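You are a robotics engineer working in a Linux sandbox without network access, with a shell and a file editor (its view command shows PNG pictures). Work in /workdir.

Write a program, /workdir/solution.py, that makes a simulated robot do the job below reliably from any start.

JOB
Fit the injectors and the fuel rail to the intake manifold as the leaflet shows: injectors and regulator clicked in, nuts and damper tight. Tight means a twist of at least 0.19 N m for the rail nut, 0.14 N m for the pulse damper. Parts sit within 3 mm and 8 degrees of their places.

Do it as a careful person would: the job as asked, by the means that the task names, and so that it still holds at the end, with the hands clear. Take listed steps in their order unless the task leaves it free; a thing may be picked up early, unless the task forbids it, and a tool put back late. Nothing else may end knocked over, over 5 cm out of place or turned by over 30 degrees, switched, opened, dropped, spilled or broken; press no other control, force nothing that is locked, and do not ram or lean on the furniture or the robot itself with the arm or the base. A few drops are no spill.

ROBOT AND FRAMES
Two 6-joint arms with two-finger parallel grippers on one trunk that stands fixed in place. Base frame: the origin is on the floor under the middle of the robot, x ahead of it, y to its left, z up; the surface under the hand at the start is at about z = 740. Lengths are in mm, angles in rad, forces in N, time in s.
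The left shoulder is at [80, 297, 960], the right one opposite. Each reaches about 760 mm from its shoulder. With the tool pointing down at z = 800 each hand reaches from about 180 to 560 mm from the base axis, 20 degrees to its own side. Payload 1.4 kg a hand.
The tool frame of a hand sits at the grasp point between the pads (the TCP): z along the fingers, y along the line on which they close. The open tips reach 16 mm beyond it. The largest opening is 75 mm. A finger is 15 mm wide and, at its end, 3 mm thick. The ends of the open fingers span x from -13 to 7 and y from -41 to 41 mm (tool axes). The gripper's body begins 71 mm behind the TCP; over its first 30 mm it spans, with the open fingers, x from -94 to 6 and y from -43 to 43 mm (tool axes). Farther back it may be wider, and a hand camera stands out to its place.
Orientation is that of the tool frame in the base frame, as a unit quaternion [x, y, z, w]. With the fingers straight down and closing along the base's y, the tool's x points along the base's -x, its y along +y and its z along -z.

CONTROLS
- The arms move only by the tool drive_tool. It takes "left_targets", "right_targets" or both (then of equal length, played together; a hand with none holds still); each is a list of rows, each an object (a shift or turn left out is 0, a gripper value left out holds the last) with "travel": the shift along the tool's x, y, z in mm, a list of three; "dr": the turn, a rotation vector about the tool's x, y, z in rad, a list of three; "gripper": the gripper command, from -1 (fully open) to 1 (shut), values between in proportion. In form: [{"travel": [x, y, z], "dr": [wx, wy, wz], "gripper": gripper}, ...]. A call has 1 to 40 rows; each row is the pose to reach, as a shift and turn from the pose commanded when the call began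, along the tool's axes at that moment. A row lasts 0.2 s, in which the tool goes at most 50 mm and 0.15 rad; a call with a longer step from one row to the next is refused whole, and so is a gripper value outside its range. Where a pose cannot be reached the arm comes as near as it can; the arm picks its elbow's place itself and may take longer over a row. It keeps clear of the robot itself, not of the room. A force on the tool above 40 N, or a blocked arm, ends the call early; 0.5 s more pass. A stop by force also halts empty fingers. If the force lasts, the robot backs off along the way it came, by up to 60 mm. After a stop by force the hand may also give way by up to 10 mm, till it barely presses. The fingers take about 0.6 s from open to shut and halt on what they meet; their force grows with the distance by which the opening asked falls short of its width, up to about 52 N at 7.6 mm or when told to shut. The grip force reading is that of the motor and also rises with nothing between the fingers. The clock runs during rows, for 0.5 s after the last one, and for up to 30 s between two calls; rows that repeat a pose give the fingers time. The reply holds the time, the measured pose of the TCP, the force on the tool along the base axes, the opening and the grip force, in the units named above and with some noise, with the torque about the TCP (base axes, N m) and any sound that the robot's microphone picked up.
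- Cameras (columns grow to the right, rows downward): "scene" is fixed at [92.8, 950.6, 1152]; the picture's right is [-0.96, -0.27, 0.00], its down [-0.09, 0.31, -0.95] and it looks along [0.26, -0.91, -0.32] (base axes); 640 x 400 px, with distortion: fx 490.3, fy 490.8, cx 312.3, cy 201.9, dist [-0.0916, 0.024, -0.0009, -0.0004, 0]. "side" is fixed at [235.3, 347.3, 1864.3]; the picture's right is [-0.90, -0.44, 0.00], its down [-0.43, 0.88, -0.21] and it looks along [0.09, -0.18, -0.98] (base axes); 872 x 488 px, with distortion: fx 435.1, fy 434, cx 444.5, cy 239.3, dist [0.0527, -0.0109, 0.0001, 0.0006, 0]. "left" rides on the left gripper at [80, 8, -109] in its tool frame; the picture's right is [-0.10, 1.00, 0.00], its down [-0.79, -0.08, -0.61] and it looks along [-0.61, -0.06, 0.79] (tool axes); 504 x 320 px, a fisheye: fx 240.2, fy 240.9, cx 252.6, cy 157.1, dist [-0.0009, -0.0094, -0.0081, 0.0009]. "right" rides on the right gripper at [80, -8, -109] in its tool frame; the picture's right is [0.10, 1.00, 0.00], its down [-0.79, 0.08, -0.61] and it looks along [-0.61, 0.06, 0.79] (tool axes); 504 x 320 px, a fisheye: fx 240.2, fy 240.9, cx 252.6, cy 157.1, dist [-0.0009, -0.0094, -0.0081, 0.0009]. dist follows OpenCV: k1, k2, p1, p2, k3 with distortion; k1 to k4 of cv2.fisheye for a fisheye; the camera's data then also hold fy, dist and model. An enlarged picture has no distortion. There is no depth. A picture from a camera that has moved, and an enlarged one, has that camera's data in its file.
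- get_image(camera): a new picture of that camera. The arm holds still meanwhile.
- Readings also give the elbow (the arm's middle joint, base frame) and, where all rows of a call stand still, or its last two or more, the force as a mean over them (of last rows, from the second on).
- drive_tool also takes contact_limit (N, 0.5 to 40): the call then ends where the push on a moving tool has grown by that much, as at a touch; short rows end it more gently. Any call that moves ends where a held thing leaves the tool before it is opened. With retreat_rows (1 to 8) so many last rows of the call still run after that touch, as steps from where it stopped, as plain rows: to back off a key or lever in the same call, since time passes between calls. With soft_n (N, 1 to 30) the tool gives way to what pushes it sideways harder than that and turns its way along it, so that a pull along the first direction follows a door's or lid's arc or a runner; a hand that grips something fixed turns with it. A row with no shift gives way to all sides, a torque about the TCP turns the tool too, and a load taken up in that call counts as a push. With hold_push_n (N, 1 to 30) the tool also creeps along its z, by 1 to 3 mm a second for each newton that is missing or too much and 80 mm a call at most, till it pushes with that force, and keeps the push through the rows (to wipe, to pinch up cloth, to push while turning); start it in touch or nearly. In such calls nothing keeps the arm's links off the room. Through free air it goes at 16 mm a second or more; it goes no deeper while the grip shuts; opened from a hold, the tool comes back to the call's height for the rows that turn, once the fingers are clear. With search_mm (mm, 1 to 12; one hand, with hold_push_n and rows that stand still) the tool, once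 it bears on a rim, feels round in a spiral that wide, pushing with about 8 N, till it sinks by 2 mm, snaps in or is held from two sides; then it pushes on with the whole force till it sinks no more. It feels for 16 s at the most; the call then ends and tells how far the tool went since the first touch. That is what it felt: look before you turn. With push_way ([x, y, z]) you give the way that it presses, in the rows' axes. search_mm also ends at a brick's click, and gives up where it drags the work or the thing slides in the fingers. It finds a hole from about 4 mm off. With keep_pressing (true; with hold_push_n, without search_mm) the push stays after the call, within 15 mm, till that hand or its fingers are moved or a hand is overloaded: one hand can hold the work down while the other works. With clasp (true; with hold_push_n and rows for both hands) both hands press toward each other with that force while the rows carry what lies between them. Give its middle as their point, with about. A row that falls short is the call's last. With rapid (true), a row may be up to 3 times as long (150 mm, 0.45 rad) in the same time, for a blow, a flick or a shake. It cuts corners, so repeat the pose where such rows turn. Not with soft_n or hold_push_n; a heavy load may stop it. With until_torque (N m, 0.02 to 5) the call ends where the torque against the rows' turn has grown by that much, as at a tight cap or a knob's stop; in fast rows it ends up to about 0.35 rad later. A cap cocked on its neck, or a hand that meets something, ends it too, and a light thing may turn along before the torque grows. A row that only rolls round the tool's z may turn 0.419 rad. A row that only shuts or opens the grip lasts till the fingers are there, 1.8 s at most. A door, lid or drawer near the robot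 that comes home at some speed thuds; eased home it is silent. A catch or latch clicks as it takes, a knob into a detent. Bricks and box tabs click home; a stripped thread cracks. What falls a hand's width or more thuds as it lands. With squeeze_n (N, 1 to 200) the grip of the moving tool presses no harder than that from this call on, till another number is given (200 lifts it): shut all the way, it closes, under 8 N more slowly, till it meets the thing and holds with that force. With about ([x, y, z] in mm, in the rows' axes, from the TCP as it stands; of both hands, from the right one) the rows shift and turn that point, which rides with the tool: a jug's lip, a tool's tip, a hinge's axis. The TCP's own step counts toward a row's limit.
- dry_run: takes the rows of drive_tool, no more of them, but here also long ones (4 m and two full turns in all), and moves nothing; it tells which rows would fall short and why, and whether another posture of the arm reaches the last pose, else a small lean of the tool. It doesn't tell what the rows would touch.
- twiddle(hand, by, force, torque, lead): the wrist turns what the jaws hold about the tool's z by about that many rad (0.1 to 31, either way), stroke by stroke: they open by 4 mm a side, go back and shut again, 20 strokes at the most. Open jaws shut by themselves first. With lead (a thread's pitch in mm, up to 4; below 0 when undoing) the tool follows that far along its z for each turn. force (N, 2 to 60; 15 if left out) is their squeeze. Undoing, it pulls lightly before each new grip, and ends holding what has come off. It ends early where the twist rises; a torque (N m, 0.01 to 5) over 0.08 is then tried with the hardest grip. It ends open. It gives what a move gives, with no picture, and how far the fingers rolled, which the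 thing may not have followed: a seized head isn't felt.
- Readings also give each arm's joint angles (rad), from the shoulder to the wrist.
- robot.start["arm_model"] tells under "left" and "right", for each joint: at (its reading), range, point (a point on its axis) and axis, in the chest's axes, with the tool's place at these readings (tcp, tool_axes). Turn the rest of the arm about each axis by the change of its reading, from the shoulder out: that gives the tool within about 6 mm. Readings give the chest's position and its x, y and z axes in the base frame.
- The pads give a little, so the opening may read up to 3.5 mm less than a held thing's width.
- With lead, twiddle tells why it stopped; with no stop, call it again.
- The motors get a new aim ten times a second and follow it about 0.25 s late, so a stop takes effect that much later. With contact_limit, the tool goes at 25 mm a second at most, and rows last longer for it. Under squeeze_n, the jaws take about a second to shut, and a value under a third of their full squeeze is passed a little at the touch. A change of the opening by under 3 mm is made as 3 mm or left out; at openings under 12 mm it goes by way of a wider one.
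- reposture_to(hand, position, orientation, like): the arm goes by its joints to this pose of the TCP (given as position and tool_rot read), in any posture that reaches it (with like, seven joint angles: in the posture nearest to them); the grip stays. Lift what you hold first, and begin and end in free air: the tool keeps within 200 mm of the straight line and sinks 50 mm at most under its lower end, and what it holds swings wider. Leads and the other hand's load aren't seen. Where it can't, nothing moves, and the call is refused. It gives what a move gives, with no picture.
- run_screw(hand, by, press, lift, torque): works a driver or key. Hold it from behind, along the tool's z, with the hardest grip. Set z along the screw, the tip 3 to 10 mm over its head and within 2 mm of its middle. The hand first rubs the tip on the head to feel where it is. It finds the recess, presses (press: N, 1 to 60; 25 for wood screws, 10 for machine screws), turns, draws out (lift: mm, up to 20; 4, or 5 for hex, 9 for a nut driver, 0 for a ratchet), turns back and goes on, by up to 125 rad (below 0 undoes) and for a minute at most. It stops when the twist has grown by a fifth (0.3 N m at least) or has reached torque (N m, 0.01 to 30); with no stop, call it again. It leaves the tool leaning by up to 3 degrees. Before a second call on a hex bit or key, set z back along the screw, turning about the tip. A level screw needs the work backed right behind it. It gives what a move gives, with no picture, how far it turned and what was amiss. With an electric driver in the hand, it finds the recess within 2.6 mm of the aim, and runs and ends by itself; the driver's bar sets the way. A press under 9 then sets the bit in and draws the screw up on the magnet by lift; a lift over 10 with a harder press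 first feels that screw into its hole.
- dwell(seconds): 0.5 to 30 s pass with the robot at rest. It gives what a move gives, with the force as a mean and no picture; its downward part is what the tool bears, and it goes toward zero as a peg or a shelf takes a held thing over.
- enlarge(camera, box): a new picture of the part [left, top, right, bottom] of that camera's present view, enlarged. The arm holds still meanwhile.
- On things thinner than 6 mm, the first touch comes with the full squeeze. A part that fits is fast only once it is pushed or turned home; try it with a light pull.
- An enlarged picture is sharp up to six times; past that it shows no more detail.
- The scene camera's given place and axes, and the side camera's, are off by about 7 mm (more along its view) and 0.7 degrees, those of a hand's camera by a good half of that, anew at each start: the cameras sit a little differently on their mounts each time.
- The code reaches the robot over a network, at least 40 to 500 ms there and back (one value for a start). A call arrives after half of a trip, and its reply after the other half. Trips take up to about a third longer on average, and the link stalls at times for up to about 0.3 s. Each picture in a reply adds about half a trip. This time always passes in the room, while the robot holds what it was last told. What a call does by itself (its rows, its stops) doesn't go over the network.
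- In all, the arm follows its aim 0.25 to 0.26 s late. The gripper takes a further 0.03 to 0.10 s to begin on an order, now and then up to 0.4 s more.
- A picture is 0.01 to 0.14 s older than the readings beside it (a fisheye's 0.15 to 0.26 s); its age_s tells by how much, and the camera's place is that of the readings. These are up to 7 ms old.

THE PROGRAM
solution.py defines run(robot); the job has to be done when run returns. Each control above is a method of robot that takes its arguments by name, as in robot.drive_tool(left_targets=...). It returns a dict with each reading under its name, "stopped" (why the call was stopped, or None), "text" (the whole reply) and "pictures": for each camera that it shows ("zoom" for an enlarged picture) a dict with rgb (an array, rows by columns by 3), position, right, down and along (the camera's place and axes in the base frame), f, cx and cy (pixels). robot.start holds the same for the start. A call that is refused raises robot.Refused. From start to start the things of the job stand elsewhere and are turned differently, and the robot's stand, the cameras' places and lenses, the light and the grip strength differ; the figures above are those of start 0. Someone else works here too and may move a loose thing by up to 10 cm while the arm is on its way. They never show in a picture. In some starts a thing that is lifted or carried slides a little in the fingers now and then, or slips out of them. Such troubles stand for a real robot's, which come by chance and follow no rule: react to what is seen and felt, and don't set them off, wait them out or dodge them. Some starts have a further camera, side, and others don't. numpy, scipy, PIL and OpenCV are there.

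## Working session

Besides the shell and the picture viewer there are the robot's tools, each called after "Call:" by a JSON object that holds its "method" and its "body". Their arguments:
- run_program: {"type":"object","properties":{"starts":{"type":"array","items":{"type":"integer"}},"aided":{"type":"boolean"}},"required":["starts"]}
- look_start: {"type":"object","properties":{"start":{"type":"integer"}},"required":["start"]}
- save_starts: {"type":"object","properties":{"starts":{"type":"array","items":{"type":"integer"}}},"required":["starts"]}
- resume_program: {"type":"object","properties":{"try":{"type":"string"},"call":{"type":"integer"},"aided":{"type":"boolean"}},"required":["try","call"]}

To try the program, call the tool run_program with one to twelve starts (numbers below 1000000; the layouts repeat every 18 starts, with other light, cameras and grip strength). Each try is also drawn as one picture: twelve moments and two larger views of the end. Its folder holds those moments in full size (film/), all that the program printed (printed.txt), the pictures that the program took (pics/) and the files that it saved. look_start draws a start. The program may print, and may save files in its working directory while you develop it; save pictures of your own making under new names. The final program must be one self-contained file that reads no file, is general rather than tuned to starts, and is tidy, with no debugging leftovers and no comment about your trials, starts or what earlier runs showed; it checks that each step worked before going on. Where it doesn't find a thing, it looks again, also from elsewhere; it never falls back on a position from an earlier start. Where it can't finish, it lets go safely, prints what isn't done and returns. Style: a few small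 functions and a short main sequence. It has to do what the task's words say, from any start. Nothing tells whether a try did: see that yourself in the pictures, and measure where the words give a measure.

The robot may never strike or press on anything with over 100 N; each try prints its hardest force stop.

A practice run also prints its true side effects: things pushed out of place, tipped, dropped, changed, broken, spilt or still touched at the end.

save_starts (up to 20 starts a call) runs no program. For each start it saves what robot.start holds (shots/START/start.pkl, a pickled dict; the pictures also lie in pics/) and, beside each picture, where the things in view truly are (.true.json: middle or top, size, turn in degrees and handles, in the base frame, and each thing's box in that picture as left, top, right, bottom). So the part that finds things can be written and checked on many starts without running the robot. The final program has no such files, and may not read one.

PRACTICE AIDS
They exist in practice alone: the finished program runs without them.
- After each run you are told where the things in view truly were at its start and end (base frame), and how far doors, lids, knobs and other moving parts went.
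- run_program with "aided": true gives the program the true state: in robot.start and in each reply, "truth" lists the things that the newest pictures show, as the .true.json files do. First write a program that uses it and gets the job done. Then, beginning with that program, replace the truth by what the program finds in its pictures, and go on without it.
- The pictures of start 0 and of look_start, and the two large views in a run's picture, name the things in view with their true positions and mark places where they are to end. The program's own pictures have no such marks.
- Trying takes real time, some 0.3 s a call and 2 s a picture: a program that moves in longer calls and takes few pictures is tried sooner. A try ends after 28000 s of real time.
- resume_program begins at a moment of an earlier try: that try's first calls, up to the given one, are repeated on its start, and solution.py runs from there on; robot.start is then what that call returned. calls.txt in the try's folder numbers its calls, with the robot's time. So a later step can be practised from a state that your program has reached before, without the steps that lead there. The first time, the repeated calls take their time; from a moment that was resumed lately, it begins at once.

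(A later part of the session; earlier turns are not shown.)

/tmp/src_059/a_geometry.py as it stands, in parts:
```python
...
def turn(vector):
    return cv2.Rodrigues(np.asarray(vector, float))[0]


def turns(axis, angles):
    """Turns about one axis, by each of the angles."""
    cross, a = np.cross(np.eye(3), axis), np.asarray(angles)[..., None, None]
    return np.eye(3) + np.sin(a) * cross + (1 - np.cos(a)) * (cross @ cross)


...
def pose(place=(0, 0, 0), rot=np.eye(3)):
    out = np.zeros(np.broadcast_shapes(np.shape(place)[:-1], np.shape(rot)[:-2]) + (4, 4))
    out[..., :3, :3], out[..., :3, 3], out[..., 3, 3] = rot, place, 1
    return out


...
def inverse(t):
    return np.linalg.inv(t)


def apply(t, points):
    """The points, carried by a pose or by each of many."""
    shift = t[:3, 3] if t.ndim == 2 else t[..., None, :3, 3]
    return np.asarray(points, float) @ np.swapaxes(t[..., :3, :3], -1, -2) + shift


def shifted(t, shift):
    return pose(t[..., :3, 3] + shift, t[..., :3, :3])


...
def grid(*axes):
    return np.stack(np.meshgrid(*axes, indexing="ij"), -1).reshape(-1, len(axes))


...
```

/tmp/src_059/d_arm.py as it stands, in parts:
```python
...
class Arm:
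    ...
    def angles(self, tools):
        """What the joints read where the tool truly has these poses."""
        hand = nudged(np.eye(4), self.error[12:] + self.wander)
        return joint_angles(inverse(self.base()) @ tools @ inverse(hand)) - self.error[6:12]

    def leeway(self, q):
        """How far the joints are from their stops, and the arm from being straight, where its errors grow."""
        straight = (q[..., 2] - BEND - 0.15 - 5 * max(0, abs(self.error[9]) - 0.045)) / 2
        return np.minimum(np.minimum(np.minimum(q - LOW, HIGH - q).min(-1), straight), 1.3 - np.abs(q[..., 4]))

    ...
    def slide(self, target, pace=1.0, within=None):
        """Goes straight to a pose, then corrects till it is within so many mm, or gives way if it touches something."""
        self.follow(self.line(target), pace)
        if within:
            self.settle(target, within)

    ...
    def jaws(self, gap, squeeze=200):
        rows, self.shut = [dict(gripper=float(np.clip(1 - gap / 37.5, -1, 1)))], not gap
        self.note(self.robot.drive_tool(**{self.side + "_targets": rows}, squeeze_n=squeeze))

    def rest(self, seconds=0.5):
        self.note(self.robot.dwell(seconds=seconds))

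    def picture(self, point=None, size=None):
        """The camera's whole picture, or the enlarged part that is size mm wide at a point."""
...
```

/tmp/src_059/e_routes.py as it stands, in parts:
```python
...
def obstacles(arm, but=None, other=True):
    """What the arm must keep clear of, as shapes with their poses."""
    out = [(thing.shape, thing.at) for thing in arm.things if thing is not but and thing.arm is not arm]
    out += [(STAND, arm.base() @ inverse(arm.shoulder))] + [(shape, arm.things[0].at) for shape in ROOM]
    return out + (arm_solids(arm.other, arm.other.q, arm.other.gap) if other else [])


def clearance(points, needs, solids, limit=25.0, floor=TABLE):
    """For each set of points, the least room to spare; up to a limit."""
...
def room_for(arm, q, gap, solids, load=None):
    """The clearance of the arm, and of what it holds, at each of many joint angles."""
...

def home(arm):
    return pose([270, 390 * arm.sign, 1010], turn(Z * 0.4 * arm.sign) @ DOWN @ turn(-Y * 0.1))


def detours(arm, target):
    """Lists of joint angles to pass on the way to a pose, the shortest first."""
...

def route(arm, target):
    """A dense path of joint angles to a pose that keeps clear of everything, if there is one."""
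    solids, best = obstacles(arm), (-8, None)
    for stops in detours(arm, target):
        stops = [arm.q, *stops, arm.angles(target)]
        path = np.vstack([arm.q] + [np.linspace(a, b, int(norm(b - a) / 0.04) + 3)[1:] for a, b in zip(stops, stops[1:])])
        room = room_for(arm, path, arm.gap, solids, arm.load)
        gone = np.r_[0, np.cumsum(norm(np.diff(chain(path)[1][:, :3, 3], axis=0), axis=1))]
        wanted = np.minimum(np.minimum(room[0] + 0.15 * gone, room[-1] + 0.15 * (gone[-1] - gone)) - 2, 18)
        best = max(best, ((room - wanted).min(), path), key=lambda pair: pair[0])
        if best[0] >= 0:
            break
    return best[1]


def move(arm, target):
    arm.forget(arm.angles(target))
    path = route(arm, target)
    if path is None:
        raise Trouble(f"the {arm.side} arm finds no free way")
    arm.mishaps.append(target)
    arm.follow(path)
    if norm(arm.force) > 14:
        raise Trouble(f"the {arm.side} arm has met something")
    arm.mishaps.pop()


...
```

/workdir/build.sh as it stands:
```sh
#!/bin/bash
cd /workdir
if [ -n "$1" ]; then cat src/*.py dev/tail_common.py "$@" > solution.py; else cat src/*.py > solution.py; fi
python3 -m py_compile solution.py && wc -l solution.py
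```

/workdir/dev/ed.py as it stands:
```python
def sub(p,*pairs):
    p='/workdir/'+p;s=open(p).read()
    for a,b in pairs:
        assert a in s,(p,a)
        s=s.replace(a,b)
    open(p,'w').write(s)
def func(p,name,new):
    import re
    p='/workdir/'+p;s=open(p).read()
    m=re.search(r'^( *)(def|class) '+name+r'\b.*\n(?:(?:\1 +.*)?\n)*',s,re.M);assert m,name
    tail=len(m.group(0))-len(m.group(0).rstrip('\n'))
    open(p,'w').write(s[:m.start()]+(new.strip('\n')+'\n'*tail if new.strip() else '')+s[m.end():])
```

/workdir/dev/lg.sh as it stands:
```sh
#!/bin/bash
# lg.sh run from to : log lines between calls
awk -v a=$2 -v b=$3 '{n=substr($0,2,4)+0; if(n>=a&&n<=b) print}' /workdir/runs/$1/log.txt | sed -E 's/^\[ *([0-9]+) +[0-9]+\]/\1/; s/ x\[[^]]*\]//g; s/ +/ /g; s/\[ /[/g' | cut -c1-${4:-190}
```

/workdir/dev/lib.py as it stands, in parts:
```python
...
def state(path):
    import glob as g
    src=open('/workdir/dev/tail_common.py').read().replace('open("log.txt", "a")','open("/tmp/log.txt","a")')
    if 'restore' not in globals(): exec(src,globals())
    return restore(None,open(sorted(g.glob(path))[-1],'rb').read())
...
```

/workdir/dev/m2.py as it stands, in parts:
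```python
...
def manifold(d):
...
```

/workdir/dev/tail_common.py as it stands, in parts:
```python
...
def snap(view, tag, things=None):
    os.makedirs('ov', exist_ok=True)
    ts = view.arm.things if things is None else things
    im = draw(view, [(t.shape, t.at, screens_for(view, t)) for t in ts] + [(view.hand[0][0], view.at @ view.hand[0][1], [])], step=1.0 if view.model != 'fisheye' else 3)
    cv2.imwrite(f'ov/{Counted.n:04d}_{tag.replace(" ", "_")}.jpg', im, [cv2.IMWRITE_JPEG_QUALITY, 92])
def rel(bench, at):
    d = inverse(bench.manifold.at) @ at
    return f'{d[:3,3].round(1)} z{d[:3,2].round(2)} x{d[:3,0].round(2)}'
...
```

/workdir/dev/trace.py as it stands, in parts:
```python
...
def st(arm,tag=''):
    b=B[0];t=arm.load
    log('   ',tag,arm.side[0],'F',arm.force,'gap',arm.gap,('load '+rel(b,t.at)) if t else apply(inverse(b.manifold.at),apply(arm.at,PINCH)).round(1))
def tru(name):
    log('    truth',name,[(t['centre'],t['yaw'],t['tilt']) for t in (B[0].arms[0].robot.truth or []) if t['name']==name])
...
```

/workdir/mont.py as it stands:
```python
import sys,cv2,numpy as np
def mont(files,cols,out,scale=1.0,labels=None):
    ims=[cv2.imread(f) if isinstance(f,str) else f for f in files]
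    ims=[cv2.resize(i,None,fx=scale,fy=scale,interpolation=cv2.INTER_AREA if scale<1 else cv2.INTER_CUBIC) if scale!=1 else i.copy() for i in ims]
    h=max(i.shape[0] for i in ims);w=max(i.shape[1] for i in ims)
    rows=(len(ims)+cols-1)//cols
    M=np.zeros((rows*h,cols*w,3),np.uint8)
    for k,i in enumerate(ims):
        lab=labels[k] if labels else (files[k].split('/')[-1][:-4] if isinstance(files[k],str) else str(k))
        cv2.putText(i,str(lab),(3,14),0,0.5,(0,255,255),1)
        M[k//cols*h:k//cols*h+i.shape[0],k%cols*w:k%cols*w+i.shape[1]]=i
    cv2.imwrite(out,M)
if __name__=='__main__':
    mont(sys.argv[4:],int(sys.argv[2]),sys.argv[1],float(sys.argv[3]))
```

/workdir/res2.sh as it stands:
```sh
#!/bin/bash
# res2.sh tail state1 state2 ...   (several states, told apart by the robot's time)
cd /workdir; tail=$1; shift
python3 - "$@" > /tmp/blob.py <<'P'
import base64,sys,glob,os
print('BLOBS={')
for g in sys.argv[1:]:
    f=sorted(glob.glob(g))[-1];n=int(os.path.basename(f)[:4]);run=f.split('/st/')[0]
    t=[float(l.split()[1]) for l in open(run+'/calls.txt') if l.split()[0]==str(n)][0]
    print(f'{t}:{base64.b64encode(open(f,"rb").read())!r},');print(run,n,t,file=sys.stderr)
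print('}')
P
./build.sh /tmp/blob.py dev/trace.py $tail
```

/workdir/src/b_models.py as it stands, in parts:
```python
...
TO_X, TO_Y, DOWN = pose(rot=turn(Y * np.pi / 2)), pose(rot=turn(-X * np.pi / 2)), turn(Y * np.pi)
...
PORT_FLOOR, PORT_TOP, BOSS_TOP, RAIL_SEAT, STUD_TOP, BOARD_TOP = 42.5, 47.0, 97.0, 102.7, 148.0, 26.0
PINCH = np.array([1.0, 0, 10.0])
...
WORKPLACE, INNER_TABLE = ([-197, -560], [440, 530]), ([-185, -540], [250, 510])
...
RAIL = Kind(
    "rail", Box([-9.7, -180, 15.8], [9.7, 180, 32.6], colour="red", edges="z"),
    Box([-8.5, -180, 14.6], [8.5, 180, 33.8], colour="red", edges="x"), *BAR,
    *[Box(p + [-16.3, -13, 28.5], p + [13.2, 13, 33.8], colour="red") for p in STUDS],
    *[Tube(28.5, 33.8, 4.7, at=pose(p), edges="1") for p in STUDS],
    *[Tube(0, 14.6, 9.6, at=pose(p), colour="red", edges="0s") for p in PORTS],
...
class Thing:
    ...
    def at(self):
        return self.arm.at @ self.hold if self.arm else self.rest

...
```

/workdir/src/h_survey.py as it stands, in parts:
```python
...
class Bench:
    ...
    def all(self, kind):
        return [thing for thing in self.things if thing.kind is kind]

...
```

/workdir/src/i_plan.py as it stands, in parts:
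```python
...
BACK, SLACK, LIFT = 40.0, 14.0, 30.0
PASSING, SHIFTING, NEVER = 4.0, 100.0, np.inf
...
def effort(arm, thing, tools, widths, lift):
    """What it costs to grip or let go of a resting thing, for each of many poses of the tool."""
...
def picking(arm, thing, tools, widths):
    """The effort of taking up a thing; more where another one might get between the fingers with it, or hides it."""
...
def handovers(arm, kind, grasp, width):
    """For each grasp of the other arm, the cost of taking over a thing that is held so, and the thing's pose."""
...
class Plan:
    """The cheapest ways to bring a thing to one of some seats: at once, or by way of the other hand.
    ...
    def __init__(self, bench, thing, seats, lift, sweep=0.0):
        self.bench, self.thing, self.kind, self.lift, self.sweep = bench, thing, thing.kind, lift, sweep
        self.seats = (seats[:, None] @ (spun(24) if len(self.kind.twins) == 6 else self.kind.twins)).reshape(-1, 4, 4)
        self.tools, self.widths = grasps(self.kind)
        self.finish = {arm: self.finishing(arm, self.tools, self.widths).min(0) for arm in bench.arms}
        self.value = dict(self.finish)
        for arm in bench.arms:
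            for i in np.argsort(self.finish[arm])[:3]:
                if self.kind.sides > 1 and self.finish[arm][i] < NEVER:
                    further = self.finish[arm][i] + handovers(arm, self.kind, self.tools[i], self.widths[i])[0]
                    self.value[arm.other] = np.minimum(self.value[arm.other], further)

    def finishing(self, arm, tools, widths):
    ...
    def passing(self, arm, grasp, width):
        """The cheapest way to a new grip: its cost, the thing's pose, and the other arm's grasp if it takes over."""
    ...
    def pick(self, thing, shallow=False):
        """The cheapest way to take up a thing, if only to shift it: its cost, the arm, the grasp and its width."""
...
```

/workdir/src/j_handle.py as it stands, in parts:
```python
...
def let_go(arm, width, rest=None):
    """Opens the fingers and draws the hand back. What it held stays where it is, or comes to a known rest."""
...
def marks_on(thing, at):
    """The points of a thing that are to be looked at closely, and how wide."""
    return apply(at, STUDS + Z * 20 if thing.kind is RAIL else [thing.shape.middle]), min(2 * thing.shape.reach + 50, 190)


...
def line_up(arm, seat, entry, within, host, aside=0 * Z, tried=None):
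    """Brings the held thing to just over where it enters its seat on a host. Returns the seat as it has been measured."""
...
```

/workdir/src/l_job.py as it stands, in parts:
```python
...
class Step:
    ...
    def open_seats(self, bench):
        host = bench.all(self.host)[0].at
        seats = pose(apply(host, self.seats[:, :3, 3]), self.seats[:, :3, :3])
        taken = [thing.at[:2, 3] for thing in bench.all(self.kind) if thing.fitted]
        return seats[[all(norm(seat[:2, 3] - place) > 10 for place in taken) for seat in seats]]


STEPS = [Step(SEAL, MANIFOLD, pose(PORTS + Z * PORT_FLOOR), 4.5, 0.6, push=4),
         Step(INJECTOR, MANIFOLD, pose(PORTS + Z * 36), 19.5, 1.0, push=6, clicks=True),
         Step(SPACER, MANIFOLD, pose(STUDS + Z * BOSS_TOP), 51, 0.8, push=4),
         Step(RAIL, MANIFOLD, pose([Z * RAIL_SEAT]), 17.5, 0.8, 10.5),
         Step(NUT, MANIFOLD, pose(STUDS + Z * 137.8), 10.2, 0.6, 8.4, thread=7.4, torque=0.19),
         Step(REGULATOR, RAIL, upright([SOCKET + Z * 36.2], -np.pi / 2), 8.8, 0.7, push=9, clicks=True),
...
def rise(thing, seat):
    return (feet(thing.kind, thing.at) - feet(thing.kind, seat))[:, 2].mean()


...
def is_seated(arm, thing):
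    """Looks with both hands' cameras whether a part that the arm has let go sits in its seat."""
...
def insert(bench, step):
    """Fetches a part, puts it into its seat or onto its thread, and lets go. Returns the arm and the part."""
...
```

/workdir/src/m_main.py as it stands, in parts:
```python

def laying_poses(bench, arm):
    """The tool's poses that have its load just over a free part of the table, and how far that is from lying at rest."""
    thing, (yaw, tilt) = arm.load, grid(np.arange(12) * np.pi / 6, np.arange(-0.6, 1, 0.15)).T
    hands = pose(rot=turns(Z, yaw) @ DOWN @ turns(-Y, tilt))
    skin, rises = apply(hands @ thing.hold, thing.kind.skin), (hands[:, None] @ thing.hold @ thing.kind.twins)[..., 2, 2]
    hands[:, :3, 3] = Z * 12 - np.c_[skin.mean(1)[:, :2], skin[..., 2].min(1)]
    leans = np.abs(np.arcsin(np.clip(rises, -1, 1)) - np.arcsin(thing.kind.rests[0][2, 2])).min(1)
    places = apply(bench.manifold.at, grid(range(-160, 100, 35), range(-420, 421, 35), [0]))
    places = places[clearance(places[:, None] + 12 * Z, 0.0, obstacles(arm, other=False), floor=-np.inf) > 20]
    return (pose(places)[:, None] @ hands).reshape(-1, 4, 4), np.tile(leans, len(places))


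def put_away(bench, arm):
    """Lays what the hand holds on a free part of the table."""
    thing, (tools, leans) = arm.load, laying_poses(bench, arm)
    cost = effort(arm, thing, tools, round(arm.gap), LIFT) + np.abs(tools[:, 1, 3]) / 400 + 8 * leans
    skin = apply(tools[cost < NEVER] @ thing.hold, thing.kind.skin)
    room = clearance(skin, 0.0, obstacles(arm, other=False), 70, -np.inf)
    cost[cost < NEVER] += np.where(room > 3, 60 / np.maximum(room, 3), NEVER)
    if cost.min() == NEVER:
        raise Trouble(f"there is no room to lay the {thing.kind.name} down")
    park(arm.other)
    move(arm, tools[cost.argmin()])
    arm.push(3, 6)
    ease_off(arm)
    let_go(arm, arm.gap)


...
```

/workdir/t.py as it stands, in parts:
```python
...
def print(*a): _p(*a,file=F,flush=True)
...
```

View /tmp/m.png

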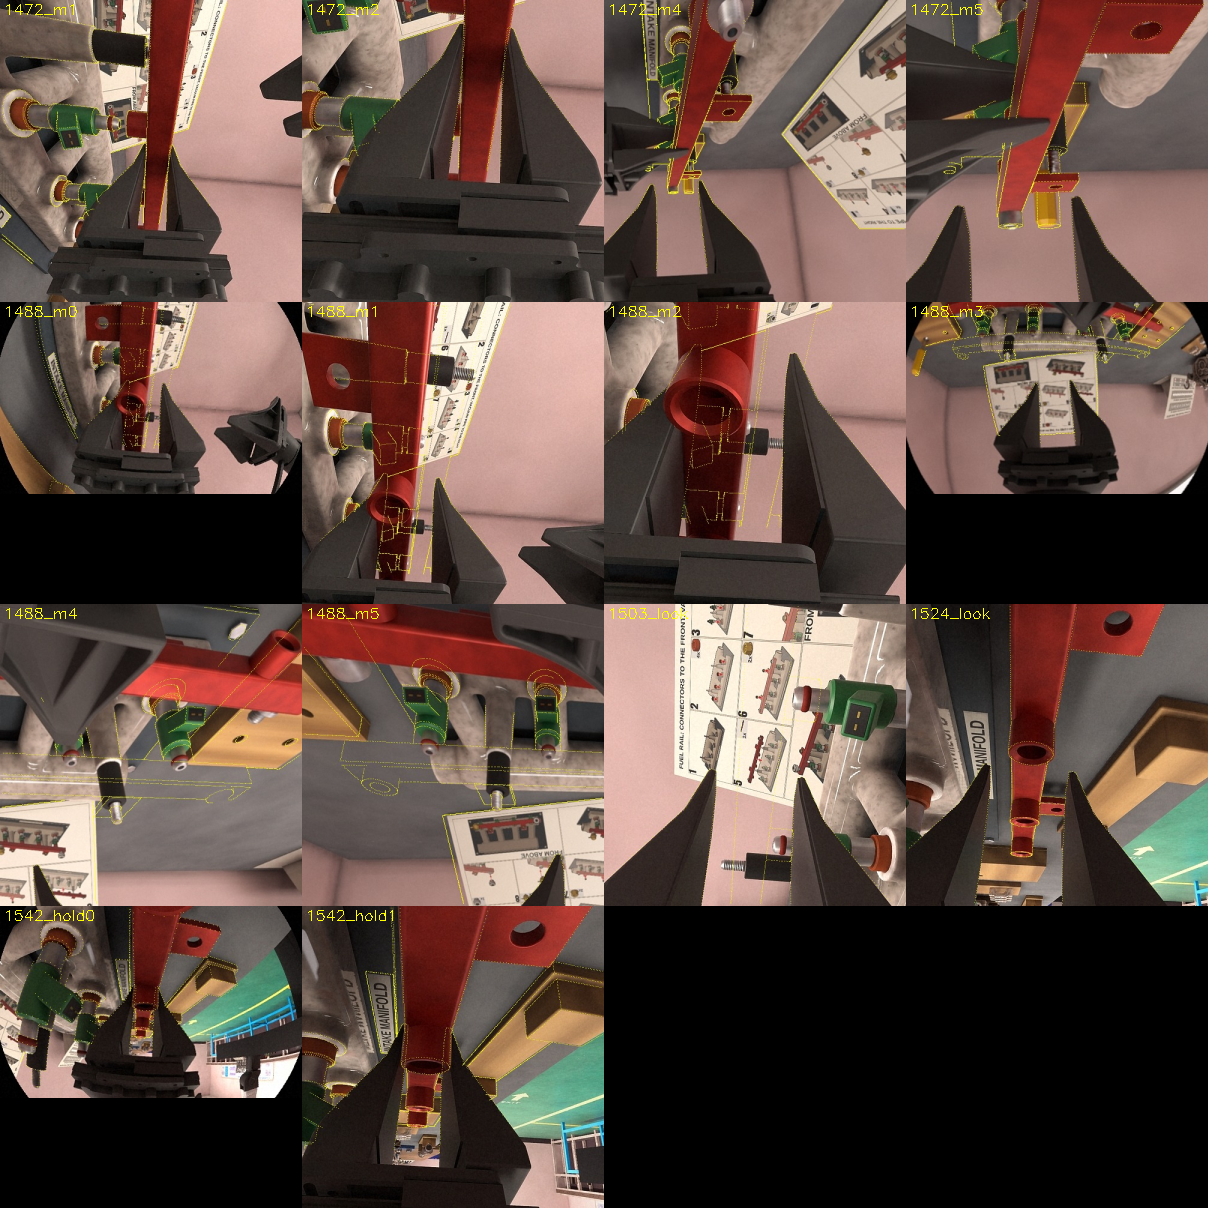

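```bash
cd /workdir; dev/lg.sh 064_start92 1340 1405 190; for r in runs/064_start9* runs/060_start{79,82,83,85,86} runs/062_start76 runs/063_start81; do echo $r; grep -E 'grip (left|right) rail|push3' $r/log.txt | awk '/rail/{print;f=1;next} f&&/gap (19|2[0-3])/{print;f=0}' | cut -c1-150; done; ls runs/064_start92/st | tr '\n' ' '
```

```text
1348 measure 0.66 0.8s l[-0.4 -1. 0.7] r[0.1 -0.2 -0.1] hold[-0.1 0. 0.1 0. 0.2 0.1] [26. 87.9 150.6] z[-0. -0. 1.]
1350 push4 l F [-0.6 0.4 6.2] gap 17.8 load [25.5 87.2 96.5] z[-0.02 -0. 1. ]
1351 press4 l F [-4.4 1.2 5. ] gap 17.8 load [25.6 87.3 96.4] z[-0.01 -0. 1. ]
1352 push3 l F [-4.4 1.4 6.1] gap 17.8 load [25.6 87.3 96.4] z[-0.01 -0. 1. ]
1363 measure 0.63 1.0s l[1.7 0.9 -0.4] r[-1.3 -0.8 0.4] [26.7 87.9 97.8] z[-0.01 0. 1. ]
1363 seated True true [602.0, 138.0, 855.0] -30.0 0
1363 FITTED spacer 2289s cpu 372s mem 349M
1364 grip left rail h-18 t1.50 [-140.1 31.7 11.4] z[-0.02 0. 1. ]
1369 look left rail 0.61 moved [1.2 0.2 2.4] [-138.6 32.3 13.7] z[-0.03 -0.01 1. ]
1376 look left rail 0.69 moved [-0.1 0.2 -0.6] [-139.1 32.4 13.3] z[-0.01 -0.01 1. ]
1382 gripped l F [-0.4 0.3 -0.3] gap 19.8 [-141.2 14.4 37.7]
1386 hold left 0.64 [-0.5 0.5 -1.5 -0.7 0.4 0.6] gap 19.8
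1391 hold left 0.64 [0.2 -0.6 0.9 -0.1 -0. -0. ] gap 19.8
1391 grip right rail h18 t1.50 [-227.2 -116.7 190.7] z[-0.43 0.64 0.64]
1396 look right rail 0.74 moved [-0.6 1.3 -1.7] [-227. -114.8 187.3] z[-0.44 0.58 0.68]
1401 look right rail 0.71 moved [-1.2 0.6 0.3] [-227.8 -113.9 186.9] z[-0.44 0.56 0.7 ]
1404 gripped r F [2.1 1.4 0.9] gap 20.2 [-252.4 -103. 194.6]
runs/064_start90
[1027  1201] grip left rail h0 t1.20 [-128.8   37.7   13.4] z[ 0.02 -0.    1.  ] x[ 1.   -0.   -0.02]
[1108  1286]     push3  l F [ 0.7 -0.5  4. ] gap 19.9 load [ -0.5   0.6 102.4] z[ 0. -0.  1.] x[ 1.  0. -0.]
runs/064_start91
[1046  1210] grip right rail h18 t2.10 [-142.   -42.9   12.6] z[-0.01  0.    1.  ] x[ 1.   -0.05  0.01]
[1142  1298]     push3  r F [2.7 1.1 4.4] gap 20.0 load [  1.   -0.2 100.9] z[-0. -0.  1.] x[ 1. -0.  0.]
runs/064_start92
[1364  1626] grip left rail h-18 t1.50 [-140.1   31.7   11.4] z[-0.02  0.    1.  ] x[ 1.   -0.1   0.02]
[1391  1644] grip right rail h18 t1.50 [-227.2 -116.7  190.7] z[-0.43  0.64  0.64] x[ 0.24  0.76 -0.6 ]
[1475  1721]     push3  r F [-2.3 -2.8  5.1] gap 21.8 load [  5.3   6.6 111.9] z[-0.08 -0.08  0.99] x[ 1.   -0.01  0.08]
[1497  1769] grip right rail h-18 t1.50 [  0.    0.  102.7] z[0. 0. 1.] x[1. 0. 0.]
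[1518  1809] grip right rail h-18 t2.10 [-62.  -44.1  48.4] z[-0.02 -0.01 -1.  ] x[-1.   -0.02  0.02]
[1550  1834]     push3  r F [-0.2 -0.7  3.7] gap 19.8 load [-176.9 -161.4  163.6] z[ 0.79 -0.45 -0.43] x[-0.49 -0.87  0.01]
runs/064_start93
[ 924  1085] grip right rail h-0 t1.80 [-124.9   31.6   14.3] z[-0.01 -0.    1.  ] x[ 1.   -0.04  0.01]
[ 997  1182]     push3  r F [0.6 1.6 1. ] gap 20.0 load [ -0.9  -0.7 102.8] z[-0.  0.  1.] x[1. 0. 0.]
runs/064_start94
[ 919  1035] grip right rail h18 t2.10 [-108.2   17.5   11.5] z[-0.02  0.01  1.  ] x[ 1.   -0.04  0.02]
[ 963  1068]     push3  r F [-2.6 -2.3 -0.4] gap 20.0 load [ -1.1  -0.9 101.1] z[-0.01 -0.    1.  ] x[ 1.   -0.    0.01]
runs/064_start95
[ 990  1074] grip left rail h18 t1.80 [-90.9   8.9  11.7] z[ 0.99 -0.1   0.04] x[-0.04 -0.01  1.  ]
[1013  1088] grip right rail h-18 t2.10 [-59.4   9.3 276.2] z[ 0.11  0.7  -0.71] x[-0.21  0.71  0.67]
[1037  1104] grip left rail h18 t1.50 [ -8.7 -43.  296.1] z[-0.28  0.95  0.14] x[0.95 0.25 0.17]
[1080  1141]     push3  l F [ 0.4 -1.8  7.5] gap 20.2 load [ 0.8  1.5 99.8] z[ 0.   -0.01  1.  ] x[ 1. -0. -0.]
runs/064_start96
[1039  1221] grip right rail h-18 t1.80 [-161.2   33.    13.6] z[-0.01 -0.    1.  ] x[1.   0.02 0.01]
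[1116  1298]     push3  r F [1.5 0.2 2.2] gap 20.0 load [ -0.6  -2.2 101.9] z[0.   0.01 1.  ] x[ 1.  0. -0.]
runs/064_start99
[ 985  1115] grip right rail h0 t1.80 [-103.6   38.9    0.9] z[-0.03  0.01  1.  ] x[-0.99  0.15 -0.03]
[1095  1212]     push3  r F [ 0.2 -0.9  2.5] gap 20.0 load [  0.3   0.6 102.6] z[ 0.01 -0.    1.  ] x[ 1.    0.   -0.01]
runs/060_start79
[1171  1179] grip left rail h0 t1.20 [-101.8   28.4   12.9] z[-0.  0.  1.] x[ 0.99 -0.15  0.  ]
[1247  1253]     push3  l F [-3.2  0.9  0. ] gap 20.0 load [  1.4   0.9 101.2] z[-0.01  0.    1.  ] x[1.   0.   0.01]
runs/060_start82
[1157  1301] grip right rail h18 t2.10 [-102.9   -2.5   12.7] z[-0.03 -0.01  1.  ] x[0.99 0.12 0.03]
[1274  1405]     push3  r F [-2.6 -1.7  2. ] gap 19.9 load [ -1.6  -0.7 103.6] z[ 0. -0.  1.] x[ 1. -0. -0.]
runs/060_start83
[1021  1165] grip left rail h-18 t1.20 [-126.6  -35.9   11.4] z[0.01 0.   1.  ] x[ 0.99  0.16 -0.01]
[1069  1209]     push3  l F [-0.6 -0.3  1.9] gap 20.1 load [  0.8   1.  117.8] z[0. 0. 1.] x[ 1.  0. -0.]
runs/060_start85
[1605  1639] grip left rail h18 t0.90 [-153.5  -20.8   12.6] z[0.01 0.   1.  ] x[ 0.99 -0.1  -0.01]
[1718  1762]     push3  l F [-3.1  2.6  1. ] gap 19.9 load [ 0.3 -3.5 99.7] z[-0.  0.  1.] x[ 1. -0.  0.]
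runs/060_start86
[ 909   988] grip right rail h-18 t1.80 [-101.7  -11.    13.1] z[-0.01 -0.    1.  ] x[0.99 0.13 0.01]
[ 976  1050]     push3  r F [0.4 0.6 2.1] gap 19.8 load [  0.2  -1.6 102.5] z[0.01 0.01 1.  ] x[ 1.   -0.   -0.01]
runs/062_start76
[1037   461] grip right rail h18 t1.50 [-66.2  13.2  47.4] z[ 0.42  0.   -0.91] x[-0.91  0.   -0.42]
[1062   480] grip left rail h-18 t0.90 [-32.   51.3 245. ] z[0.18 0.98 0.1 ] x[-0.52  0.18 -0.83]
[1140   564]     push3  l F [1.1 0.1 4.6] gap 20.0 load [ -1.4  -1.6 101.5] z[0. 0. 1.] x[ 1.   -0.01 -0.  ]
runs/063_start81
[1318   709] grip right rail h-18 t1.20 [-75.4  -8.5  19.4] z[-0.15 -0.06  0.99] x[-0.8   0.6  -0.08]
[1342   728] grip left rail h18 t0.90 [-150.4  100.5  202.9] z[ 0.02 -0.84  0.55] x[0.19 0.54 0.82]
[1367   745] grip right rail h-18 t1.80 [-57.7 118.4 265. ] z[-0.56 -0.55  0.62] x[0.37 0.5  0.78]
[1450   817]     push3  r F [2.5 0.3 2.6] gap 20.0 load [  0.   -0.5 101.4] z[0.01 0.01 1.  ] x[ 1.   -0.   -0.01]
0127_survey.pkl 0208_lined.pkl 0223_seal.pkl 0272_lined.pkl 0286_seal.pkl 0326_lined.pkl 0340_seal.pkl 0400_lined.pkl 0414_seal.pkl 0443_trouble.pkl 0488_trouble.pkl 0544_lined.pkl 0558_injector.pkl 0647_trouble.pkl 0672_lined.pkl 0687_injector.pkl 0709_trouble.pkl 0729_trouble.pkl 0947_trouble.pkl 0965_trouble.pkl 1066_lined.pkl 1080_injector.pkl 1088_trouble.pkl 1177_lined.pkl 1192_injector.pkl 1245_lined.pkl 1259_spacer.pkl 1294_lined.pkl 1349_lined.pkl 1363_spacer.pkl 1473_lined.pkl 1489_trouble.pkl 1503_trouble.pkl 1542_trouble.pkl 1665_trouble.pkl 1765_trouble.pkl 1865_trouble.pkl 1965_trouble.pkl 2065_trouble.pkl 2166_end.pkl 
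```

```bash
cd /workdir; cat > /tmp/a.py <<'E'
exec(open('dev/lib.py').read())
b=state('runs/064_start92/st/1473_lined.pkl');arm=b.arms[1];th=arm.load
print(rel(b,arm.at),arm.q,arm.leeway(arm.q),arm.error[6:12],rel(b,th.at))
b=state('runs/064_start92/st/1363_spacer.pkl');th=b.all(RAIL)[0];step=STEPS[3]
plan=Plan(b,th,step.open_seats(b),step.entry+20)
tools,w=plan.tools,plan.widths
for arm in b.arms:
    print(arm.side,arm.error[6:12])
    T=plan.seats[0]@tools
    eff=effort(arm,th,T,w,plan.lift);lee=arm.leeway(arm.angles(T));lee2=np.minimum(arm.leeway(arm.angles(shifted(T,Z*plan.lift))),arm.leeway(arm.angles(T@pose(-Z*BACK))))
    pk=picking(arm,th,th.at@tools,w)
    for i in np.argsort(plan.finish[arm]+1e3*(eff==NEVER)*0-1e-3*lee)[:10]:
        print('  ',f'{plan.finish[arm][i]:.1f} eff {eff[i]:.1f} pick {pk[i]:.1f} lee {lee[i]:.2f} {lee2[i]:.2f}',rel(b,T[i]),arm.angles(T[i]))
print(plan.pick(th)[:2])
E
OMP_NUM_THREADS=1 python3 /tmp/a.py | sed 's/np.float64//g;s/np.int64//g'
```

```text
[ -9.9  18.5 147. ] z[ 1.   -0.08  0.  ] x[ 0.08  1.   -0.01] [ 0.81  1.03  1.71 -1.23  0.88  1.61] 0.30807057597480036 [ 0.    0.   -0.    0.05  0.01 -0.03] [  0.    1.  122.9] z[0.   0.01 1.  ] x[ 1. -0. -0.]
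left [ 0.    0.01  0.01 -0.04  0.01  0.03]
   69.6 eff 3.4 pick inf lee 0.34 0.27 [ -9.5  14.8 126.7] z[0.97 0.23 0.  ] x[-0.23  0.97  0.  ] [-0.72  1.13  1.63 -1.17 -0.96  1.54]
   70.4 eff 3.7 pick inf lee 0.31 0.24 [ -9.5  -3.2 126.7] z[0.97 0.23 0.  ] x[-0.23  0.97  0.  ] [-0.75  1.16  1.56 -1.12 -0.99  1.54]
   70.5 eff 3.7 pick inf lee 0.25 0.14 [-10.   -0.3 126.7] z[ 1.   -0.07  0.  ] x[0.07 1.   0.  ] [-0.69  1.06  1.82 -1.29 -0.63  1.54]
   70.6 eff 3.8 pick inf lee 0.19 0.11 [-10.   -1.3 126.7] z[0.97 0.23 0.  ] x[ 0.23 -0.97 -0.  ] [-0.64  1.02  1.93 -1.34 -0.87 -1.62]
   70.6 eff 3.6 pick inf lee 0.29 0.18 [-10.  -18.3 126.7] z[ 1.   -0.07  0.  ] x[0.07 1.   0.  ] [-0.72  1.08  1.76 -1.25 -0.66  1.54]
   70.6 eff 3.8 pick inf lee 0.23 0.15 [-10.  -19.3 126.7] z[0.97 0.23 0.  ] x[ 0.23 -0.97 -0.  ] [-0.67  1.04  1.87 -1.3  -0.91 -1.62]
   70.7 eff 4.1 pick inf lee 0.21 0.10 [-10.   17.7 126.7] z[ 1.   -0.07  0.  ] x[0.07 1.   0.  ] [-0.66  1.04  1.88 -1.33 -0.6   1.54]
   71.4 eff 4.6 pick inf lee 0.16 0.07 [-10.   16.7 126.7] z[0.97 0.23 0.  ] x[ 0.23 -0.97 -0.  ] [-0.6   1.01  1.98 -1.38 -0.84 -1.62]
   71.5 eff 4.2 pick inf lee 0.29 0.22 [ -9.5 -21.2 126.7] z[0.97 0.23 0.  ] x[-0.23  0.97  0.  ] [-0.78  1.19  1.48 -1.07 -1.01  1.54]
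   inf eff inf pick inf lee -0.87 -0.91 [  0.   -3.2 117.2] z[-0.    0.23  0.97] x[ 0.    0.97 -0.23] [-0.57  2.06  0.23 -2.4  -0.21  2.12]
right [ 0.    0.01  0.    0.04  0.01 -0.03]
   69.7 eff 3.2 pick inf lee 0.38 0.31 [ -9.9 -16.3 126.7] z[ 1.   -0.07 -0.  ] x[-0.07 -1.   -0.  ] [ 0.85  1.19  1.43 -1.09  0.92 -1.52]
   70.1 eff 3.3 pick inf lee 0.32 0.21 [-10.   -1.3 126.7] z[0.97 0.23 0.  ] x[ 0.23 -0.97 -0.  ] [ 0.82  1.11  1.63 -1.22  0.59 -1.53]
   70.1 eff 3.4 pick inf lee 0.29 0.21 [-10.   17.7 126.7] z[ 1.   -0.07  0.  ] x[0.07 1.   0.  ] [ 0.8   1.1   1.68 -1.24  0.85  1.62]
   70.1 eff 3.3 pick inf lee 0.35 0.29 [ -9.9   1.7 126.7] z[ 1.   -0.07 -0.  ] x[-0.07 -1.   -0.  ] [ 0.88  1.23  1.33 -1.03  0.95 -1.52]
   70.1 eff 3.3 pick inf lee 0.37 0.26 [-10.   16.7 126.7] z[0.97 0.23 0.  ] x[ 0.23 -0.97 -0.  ] [ 0.84  1.14  1.55 -1.17  0.61 -1.53]
   70.3 eff 3.9 pick inf lee 0.24 0.11 [ -9.1  13.8 126.7] z[0.86 0.5  0.  ] x[ 0.5  -0.86 -0.  ] [ 0.76  1.07  1.74 -1.29  0.23 -1.53]
   70.3 eff 3.6 pick inf lee 0.25 0.16 [-10.   -0.3 126.7] z[ 1.   -0.07  0.  ] x[0.07 1.   0.  ] [ 0.77  1.07  1.75 -1.29  0.83  1.62]
   70.6 eff 3.7 pick inf lee 0.27 0.16 [-10.  -19.3 126.7] z[0.97 0.23 0.  ] x[ 0.23 -0.97 -0.  ] [ 0.79  1.09  1.7  -1.26  0.56 -1.53]
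   70.6 eff 4.3 pick inf lee 0.21 0.09 [ -9.5  14.8 126.7] z[0.97 0.23 0.  ] x[-0.23  0.97  0.  ] [ 0.69  1.06  1.8  -1.33  0.45  1.61]
   70.7 eff 3.6 pick inf lee 0.33 0.27 [ -9.9  19.7 126.7] z[ 1.   -0.07 -0.  ] x[-0.07 -1.   -0.  ] [ 0.9   1.28  1.23 -0.97  0.97 -1.52]
((76.7366858905468), <__main__.Arm object at 0x7f0dfe69c410>)
```

```bash
cd /workdir; cat > /tmp/a.py <<'E'
exec(open('dev/lib.py').read())
import time
b=state('runs/064_start92/st/1542_trouble.pkl');th=b.all(RAIL)[0];step=STEPS[3];arm=th.arm
t=time.time();plan=Plan(b,th,step.open_seats(b),step.entry+20);print(time.time()-t,len(plan.tools))
def name(i):
    g=inverse(RAIL.spine)@plan.tools[i];return f'h{apply(g,PINCH)[2]:.0f}t{np.arccos(-g[2,2]):.1f}z{plan.tools[i][:3,2].round(1)}'
for a in b.arms: print(a.side,'finish',(plan.finish[a]<NEVER).sum(),'value',[(name(i),round(plan.value[a][i],1)) for i in np.flatnonzero(plan.value[a]<NEVER)])
t=time.time();c,p=handovers(arm,RAIL,inverse(th.hold),arm.width);print(time.time()-t)
print('hold',inverse(th.hold)[:3,2],[(name(i),round(c[i],1)) for i in np.flatnonzero(c<NEVER)])
E
OMP_NUM_THREADS=1 python3 /tmp/a.py | sed 's/np.float64//g;s/np.int64//g'
```

```text
0.3536074161529541 99
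left finish 9 value [('h0t1.8z[1.  0.2 0. ]', (70.5)), ('h0t1.8z[1.  0.2 0. ]', (70.5)), ('h0t1.5z[ 1.  -0.1  0. ]', (70.5)), ('h-18t1.8z[-1.   0.2  0. ]', (76.0)), ('h-18t1.2z[-0.9 -0.4 -0. ]', (76.7)), ('h-18t0.9z[-0.8 -0.6 -0. ]', (77.7)), ('h-18t1.8z[1.  0.2 0. ]', (70.6)), ('h-18t1.8z[-0.   0.2  1. ]', (77.0)), ('h-18t1.8z[1.  0.2 0. ]', (71.5)), ('h-18t1.5z[ 1.  -0.1  0. ]', (70.6)), ('h-18t2.1z[ 0.   0.5 -0.9]', (76.6)), ('h18t1.8z[1.  0.2 0. ]', (71.3)), ('h18t1.8z[1.  0.2 0. ]', (69.7)), ('h18t1.5z[ 1.  -0.1  0. ]', (70.8))]
right finish 11 value [('h0t1.5z[ 1.  -0.1 -0. ]', (73.9)), ('h0t1.8z[1.  0.2 0. ]', (71.5)), ('h0t1.5z[ 1.  -0.1  0. ]', (70.4)), ('h-18t1.8z[-1.   0.2  0. ]', (76.2)), ('h-18t1.5z[-1.  -0.1 -0. ]', (77.4)), ('h-18t0.9z[-0.8 -0.6 -0. ]', (76.6)), ('h-18t1.5z[ 1.  -0.1 -0. ]', (73.8)), ('h-18t1.8z[1.  0.2 0. ]', (72.2)), ('h-18t1.5z[ 1.  -0.1  0. ]', (71.1)), ('h-18t1.8z[-1.   0.2 -0. ]', (76.5)), ('h-18t2.1z[-0.9  0.5 -0. ]', (75.7)), ('h18t0.9z[-0.8 -0.6 -0. ]', (78.2)), ('h18t1.5z[ 1.  -0.1 -0. ]', (73.4)), ('h18t1.8z[1.  0.2 0. ]', (71.2)), ('h18t2.1z[0.9 0.5 0. ]', (70.7)), ('h18t0.9z[-0.  -0.6  0.8]', (76.4)), ('h18t1.2z[ 0.  -0.4 -0.9]', (76.0)), ('h18t1.8z[1.  0.2 0. ]', (70.9)), ('h18t1.5z[ 1.  -0.1  0. ]', (70.1)), ('h18t1.2z[-0.9 -0.4 -0. ]', (77.7)), ('h18t1.8z[-1.   0.2 -0. ]', (78.3)), ('h18t1.2z[-0.  -0.4  0.9]', (77.2))]
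0.030138492584228516
hold [0.   0.51 0.86] [('h18t1.2z[-0.9 -0.4 -0. ]', (5.7)), ('h18t0.9z[-0.8 -0.6 -0. ]', (5.2)), ('h18t1.8z[ 0.   0.2 -1. ]', (5.4)), ('h18t2.1z[ 0.   0.5 -0.9]', (5.2)), ('h18t1.2z[ 0.9 -0.4  0. ]', (5.8)), ('h18t0.9z[ 0.8 -0.6  0. ]', (5.1)), ('h18t1.2z[-0.9 -0.4 -0. ]', (5.1)), ('h18t1.5z[-1.  -0.1 -0. ]', (5.0)), ('h18t1.8z[-1.   0.2 -0. ]', (5.3)), ('h18t1.8z[ 0.   0.2 -1. ]', (6.0)), ('h18t1.5z[ 0.  -0.1 -1. ]', (6.9))]
```

```bash
cd /workdir; cat > /tmp/e.py <<'E'
import sys;sys.path.insert(0,'dev')
from ed import *
sub('src/e_routes.py',('''def home(arm):
    return pose([270, 390 * arm.sign, 1010], turn(Z * 0.4 * arm.sign) @ DOWN @ turn(-Y * 0.1))
''','''def home(arm):
    """The pose in which an arm waits: swung outward, as far as the wall beside the manifold allows."""
    swung = turn(Z * (0.4 if arm.sign > 0 else np.interp(arm.things[0].at[1, 3], [0, 100], [-0.4, -0.05])))
    return pose(arm.shoulder[:3, 3] + swung @ [228, 0, 50], swung @ DOWN @ turn(-Y * 0.1))
'''),('''def route(arm, target):
    """A dense path of joint angles to a pose that keeps clear of everything, if there is one."""''','''def route(arm, target, berth=18):
    """A dense path of joint angles to a pose that gives everything about that wide a berth, if there is one."""'''),
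('''        wanted = np.minimum(np.minimum(room[0] + 0.15 * gone, room[-1] + 0.15 * (gone[-1] - gone)) - 2, 18)
''','''        wanted = np.minimum(np.minimum(room[0] + berth * gone / 120, room[-1] + berth * (gone[-1] - gone) / 120) - 2, berth)
'''),('''    path = route(arm, target)
    if path is None:
''','''    path = route(arm, target)
    if path is None and (path := route(arm, target, 6)) is None:
'''))
sub('src/i_plan.py',('''        for arm in bench.arms:
            for i in np.argsort(self.finish[arm])[:3]:
                if self.kind.sides > 1 and self.finish[arm][i] < NEVER:
                    further = self.finish[arm][i] + handovers(arm, self.kind, self.tools[i], self.widths[i])[0]
                    self.value[arm.other] = np.minimum(self.value[arm.other], further)
''','''        for direct, arm in itertools.product((True, False) if self.kind.sides > 1 else (), bench.arms):
            order = [i for i in np.argsort(self.value[arm]) if self.value[arm][i] < NEVER and (self.finish[arm][i] < NEVER) == direct]
            for i in order[:2] + order[2::len(order) // 4 + 1]:
                further = self.value[arm][i] + handovers(arm, self.kind, self.tools[i], self.widths[i])[0]
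                self.value[arm.other] = np.minimum(self.value[arm.other], further)
'''))
func('src/m_main.py','laying_poses','''def laying_poses(bench, arm):
    """The tool's poses that have its load just over a free part of the table, and how far that is from lying at rest."""
    thing, (yaw, tilt) = arm.load, grid(np.arange(12) * np.pi / 6, np.arange(-0.6, 1.5, 0.15)).T
    hands = pose(rot=turns(Z, yaw) @ DOWN @ turns(-Y, tilt))
    skin, rises = apply(hands @ thing.hold, thing.kind.skin), (hands[:, None] @ thing.hold @ thing.kind.twins)[..., 2, 2]
    hands[:, :3, 3] = Z * 12 - np.c_[skin.mean(1)[:, :2], skin[..., 2].min(1)]
    leans = np.abs(np.arcsin(np.clip(rises, -1, 1)) - np.arcsin(thing.kind.rests[0][2, 2])).min(1)
    leans += np.ptp(skin[..., 2], axis=1) / 30
    places = apply(bench.manifold.at, grid(range(-140, 100, 35), range(-420, 421, 35), [0]))
    places = places[clearance(places[:, None] + 12 * Z, 0.0, obstacles(arm, other=False), floor=-np.inf) > 20]
    return (pose(places)[:, None] @ hands).reshape(-1, 4, 4), np.tile(leans, len(places))
''')
sub('src/m_main.py',('''    cost[cost < NEVER] += np.where(room > 3, 60 / np.maximum(room, 3), NEVER)
''','''    room = np.minimum(room, apply(inverse(bench.manifold.at), skin)[..., 0].min(1) - INNER_TABLE[0][0])
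    cost[cost < NEVER] += np.where(room > 3, 60 / np.maximum(room, 3), NEVER)
'''))
E
python3 /tmp/e.py; cat > /tmp/a.py <<'E'
exec(open('dev/lib.py').read())
import time
b=state('runs/064_start106/st/0097_trouble.pkl');arm=b.arms[1];print(home(arm)[:3,3],home(b.arms[0])[:3,3],route(arm,home(arm)) is not None,room_for(arm,arm.angles(home(arm))[None],75,obstacles(arm)))
b=state('runs/060_start83/st/0238_trouble.pkl');arm=b.arms[1];print(route(arm,home(arm)) is not None,route(arm,home(arm),6) is not None)
def plan_away(bench,arm):
    t=time.time()
    thing, (tools, leans) = arm.load, laying_poses(bench, arm)
    cost = effort(arm, thing, tools, round(arm.gap), LIFT) + np.abs(tools[:, 1, 3]) / 400 + 8 * leans
    skin = apply(tools[cost < NEVER] @ thing.hold, thing.kind.skin)
    room = clearance(skin, 0.0, obstacles(arm, other=False), 70, -np.inf)
    room = np.minimum(room, apply(inverse(bench.manifold.at), skin)[..., 0].min(1) - INNER_TABLE[0][0])
    cost[cost < NEVER] += np.where(room > 3, 60 / np.maximum(room, 3), NEVER)
    print('   away',cost.min(),(cost<NEVER).sum(),rel(bench,tools[cost.argmin()]@thing.hold),time.time()-t)
for f in ('064_start92/st/1542_trouble','064_start92/st/1473_lined','060_start82/st/1899_trouble','060_start85/st/1089_trouble','060_start85/st/0683_trouble','061_start74/st/1400_trouble',sorted(glob.glob('runs/064_start91/st/*trouble*'))[0][5:-4],sorted(glob.glob('runs/064_start90/st/*lined*'))[10][5:-4]):
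    b=state(f'runs/{f}.pkl');arm=[a for a in b.arms if a.load][0];th=arm.load;step=[s for s in STEPS if s.kind is th.kind][0]
    t=time.time();plan=Plan(b,th,step.open_seats(b),step.entry+20);print(f,th.kind.name,len(plan.tools),time.time()-t,plan.passing(arm,inverse(th.hold),arm.width)[0]);plan_away(b,arm)
E
OMP_NUM_THREADS=1 python3 /tmp/a.py | sed 's/np.float64//g;s/np.int64//g'
```

```text
[ 287.71 -311.43 1010.  ] [ 270.    388.79 1010.  ] True [25.]
True True
064_start92/st/1542_trouble rail 99 0.7681348323822021 86.31602097382229
   away 46.409917008498006 255 [-67.  -35.2  68.8] z[ 0.    0.07 -1.  ] x[-1.    0.01  0.  ] 2.275667667388916
064_start92/st/1473_lined rail 99 0.5882596969604492 82.76975071534633
   away 35.392052333477494 346 [-116.6 -386.8   58.4] z[-1.    0.01 -0.  ] x[ 0.    0.07 -1.  ] 2.1377716064453125
060_start82/st/1899_trouble regulator 390 2.8452799320220947 36.66476778163434
   away 11.880093410014135 1551 [-116.   223.6   36.3] z[ 0.48  0.83 -0.28] x[-0.73  0.56  0.39] 2.6613247394561768
060_start85/st/1089_trouble injector 559 4.816811800003052 6.007552946918174
   away 10.415155995368385 1422 [-62.1 416.8  30.6] z[-1.   -0.01 -0.02] x[-0.   -0.91  0.41] 2.292473316192627
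060_start85/st/0683_trouble seal 22 0.375685453414917 inf
   away 7.477924668946274 1072 [-104.6  419.7   12.8] z[-0.06  0.05  1.  ] x[0.88 0.47 0.03] 1.6252682209014893
061_start74/st/1400_trouble seal 22 0.10637235641479492 inf
   away 15.080306705301028 974 [-101.3 -177.    27.9] z[-0.57  0.31 -0.76] x[ 0.66 -0.39 -0.65] 1.2019102573394775
064_start91/st/1631_trouble regulator 390 2.4387524127960205 inf
   away 11.56237934291488 1925 [-129.5  138.7   33.5] z[ 0.98 -0.   -0.18] x[0.01 1.   0.05] 2.7757856845855713
064_start90/st/1106_lined rail 99 0.5392904281616211 12.191784269456175
   away 22.38707487812174 781 [-67.8 276.8  22.5] z[0.03 0.07 1.  ] x[-1.   -0.    0.03] 3.5977776050567627
```

```bash
cd /workdir; cat > dev/x.py <<'E'
def body(b):
    arm=b.arms[1];th=arm.load;step=STEPS[3];seat=pose(apply(b.manifold.at,Z*RAIL_SEAT));tried=[]
    marks,size=marks_on(th,shifted(seat,Z*step.entry))
    def show(tag):
        st(arm,tag);arm.rest();snap(arm.picture(),tag);tru('fuel rail')
    show('start')
    arm.jaws(0,5);show('soft');arm.jaws(0);show('firm')
    for i in range(2):
        seat=line_up(arm,seat,step.entry,step.within,b.manifold,0*Z,tried)
        show('lined')
        arm.slide(shifted(arm.at,-Z*(rise(th,seat)-12.5)),0.15);show('down')
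        if i==0: arm.slide(shifted(arm.at,Z*15),0.3)
    arm.jaws(0,5);show('soft')
    arm.slide(shifted(arm.at,-Z*(rise(th,seat)-2)),0.15);show('down2')
    th.seat=seat;th.sunk=step.entry
    let_go(arm,arm.width);is_seated(arm,th)
E
./res2.sh dev/x.py 'runs/064_start92/st/1473_lined*'
```

```text
2593 solution.py
runs/064_start92 1473 2423.9
```

Call:
{"method": "resume_program", "body": {"try": "runs/064_start92", "call": 1473, "aided": true}}

```text
start 92: the program ran to its end; ended at 2666 s after 233 calls; force stops 0; side effects: none; picture: runs/065_start92/film.png
truly, at the start (base frame, mm): injector seal middle [490.0, 398.0, 772.0], turned -90.0 degrees; injector seal middle [514.0, 366.0, 772.0], turned -90.0 degrees; injector seal middle [490.0, 334.0, 772.0], turned -90.0 degrees; injector seal middle [514.0, 302.0, 772.0], turned -90.0 degrees; rail spacer middle [492.0, -224.0, 783.0], turned -90.0 degrees; rail spacer middle [492.0, -274.0, 783.0], turned -90.0 degrees; fuel rail middle [451.0, 80.0, 777.0], turned -95.0 degrees; fuel injector middle [666.0, 481.0, 749.0], turned 76.0 degrees; fuel injector middle [802.0, 445.0, 749.0], turned -67.0 degrees; fuel injector middle [528.0, 233.0, 760.0], turned 72.0 degrees; fuel injector middle [427.0, 424.0, 749.0], turned -8.0 degrees; rail nut middle [552.0, -224.0, 771.0], turned -90.0 degrees; rail nut middle [552.0, -274.0, 771.0], turned -90.0 degrees; pressure regulator middle [413.0, -177.0, 758.0], turned -179.0 degrees; pulse damper middle [522.0, -317.0, 781.0], turned -90.0 degrees; fittings board middle [567.0, -269.0, 753.0], turned -90.0 degrees
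truly, at the end (base frame, mm): injector seal middle [575.0, -82.0, 789.0], turned -102.0 degrees; injector seal middle [575.0, 6.0, 789.0], turned -134.0 degrees; injector seal middle [575.0, 182.0, 789.0], turned -131.0 degrees; injector seal middle [575.0, 94.0, 789.0], turned -62.0 degrees; rail spacer middle [602.0, 138.0, 855.0], turned -30.0 degrees; rail spacer middle [601.0, -38.0, 855.0], turned -94.0 degrees; fuel rail middle [589.0, 50.0, 867.0], turned -90.0 degrees; fuel injector middle [566.0, 94.0, 816.0], turned -91.0 degrees; fuel injector middle [566.0, -82.0, 816.0], turned -89.0 degrees; fuel injector middle [566.0, 6.0, 816.0], turned -89.0 degrees; fuel injector middle [566.0, 182.0, 816.0], turned -89.0 degrees; rail nut middle [552.0, -224.0, 771.0], turned -90.0 degrees; rail nut middle [552.0, -274.0, 771.0], turned -90.0 degrees; pressure regulator middle [413.0, -177.0, 758.0], turned -179.0 degrees; pulse damper middle [522.0, -317.0, 781.0], turned -90.0 degrees; rail rest middle [437.0, 81.0, 754.0], turned -95.0 degrees
```

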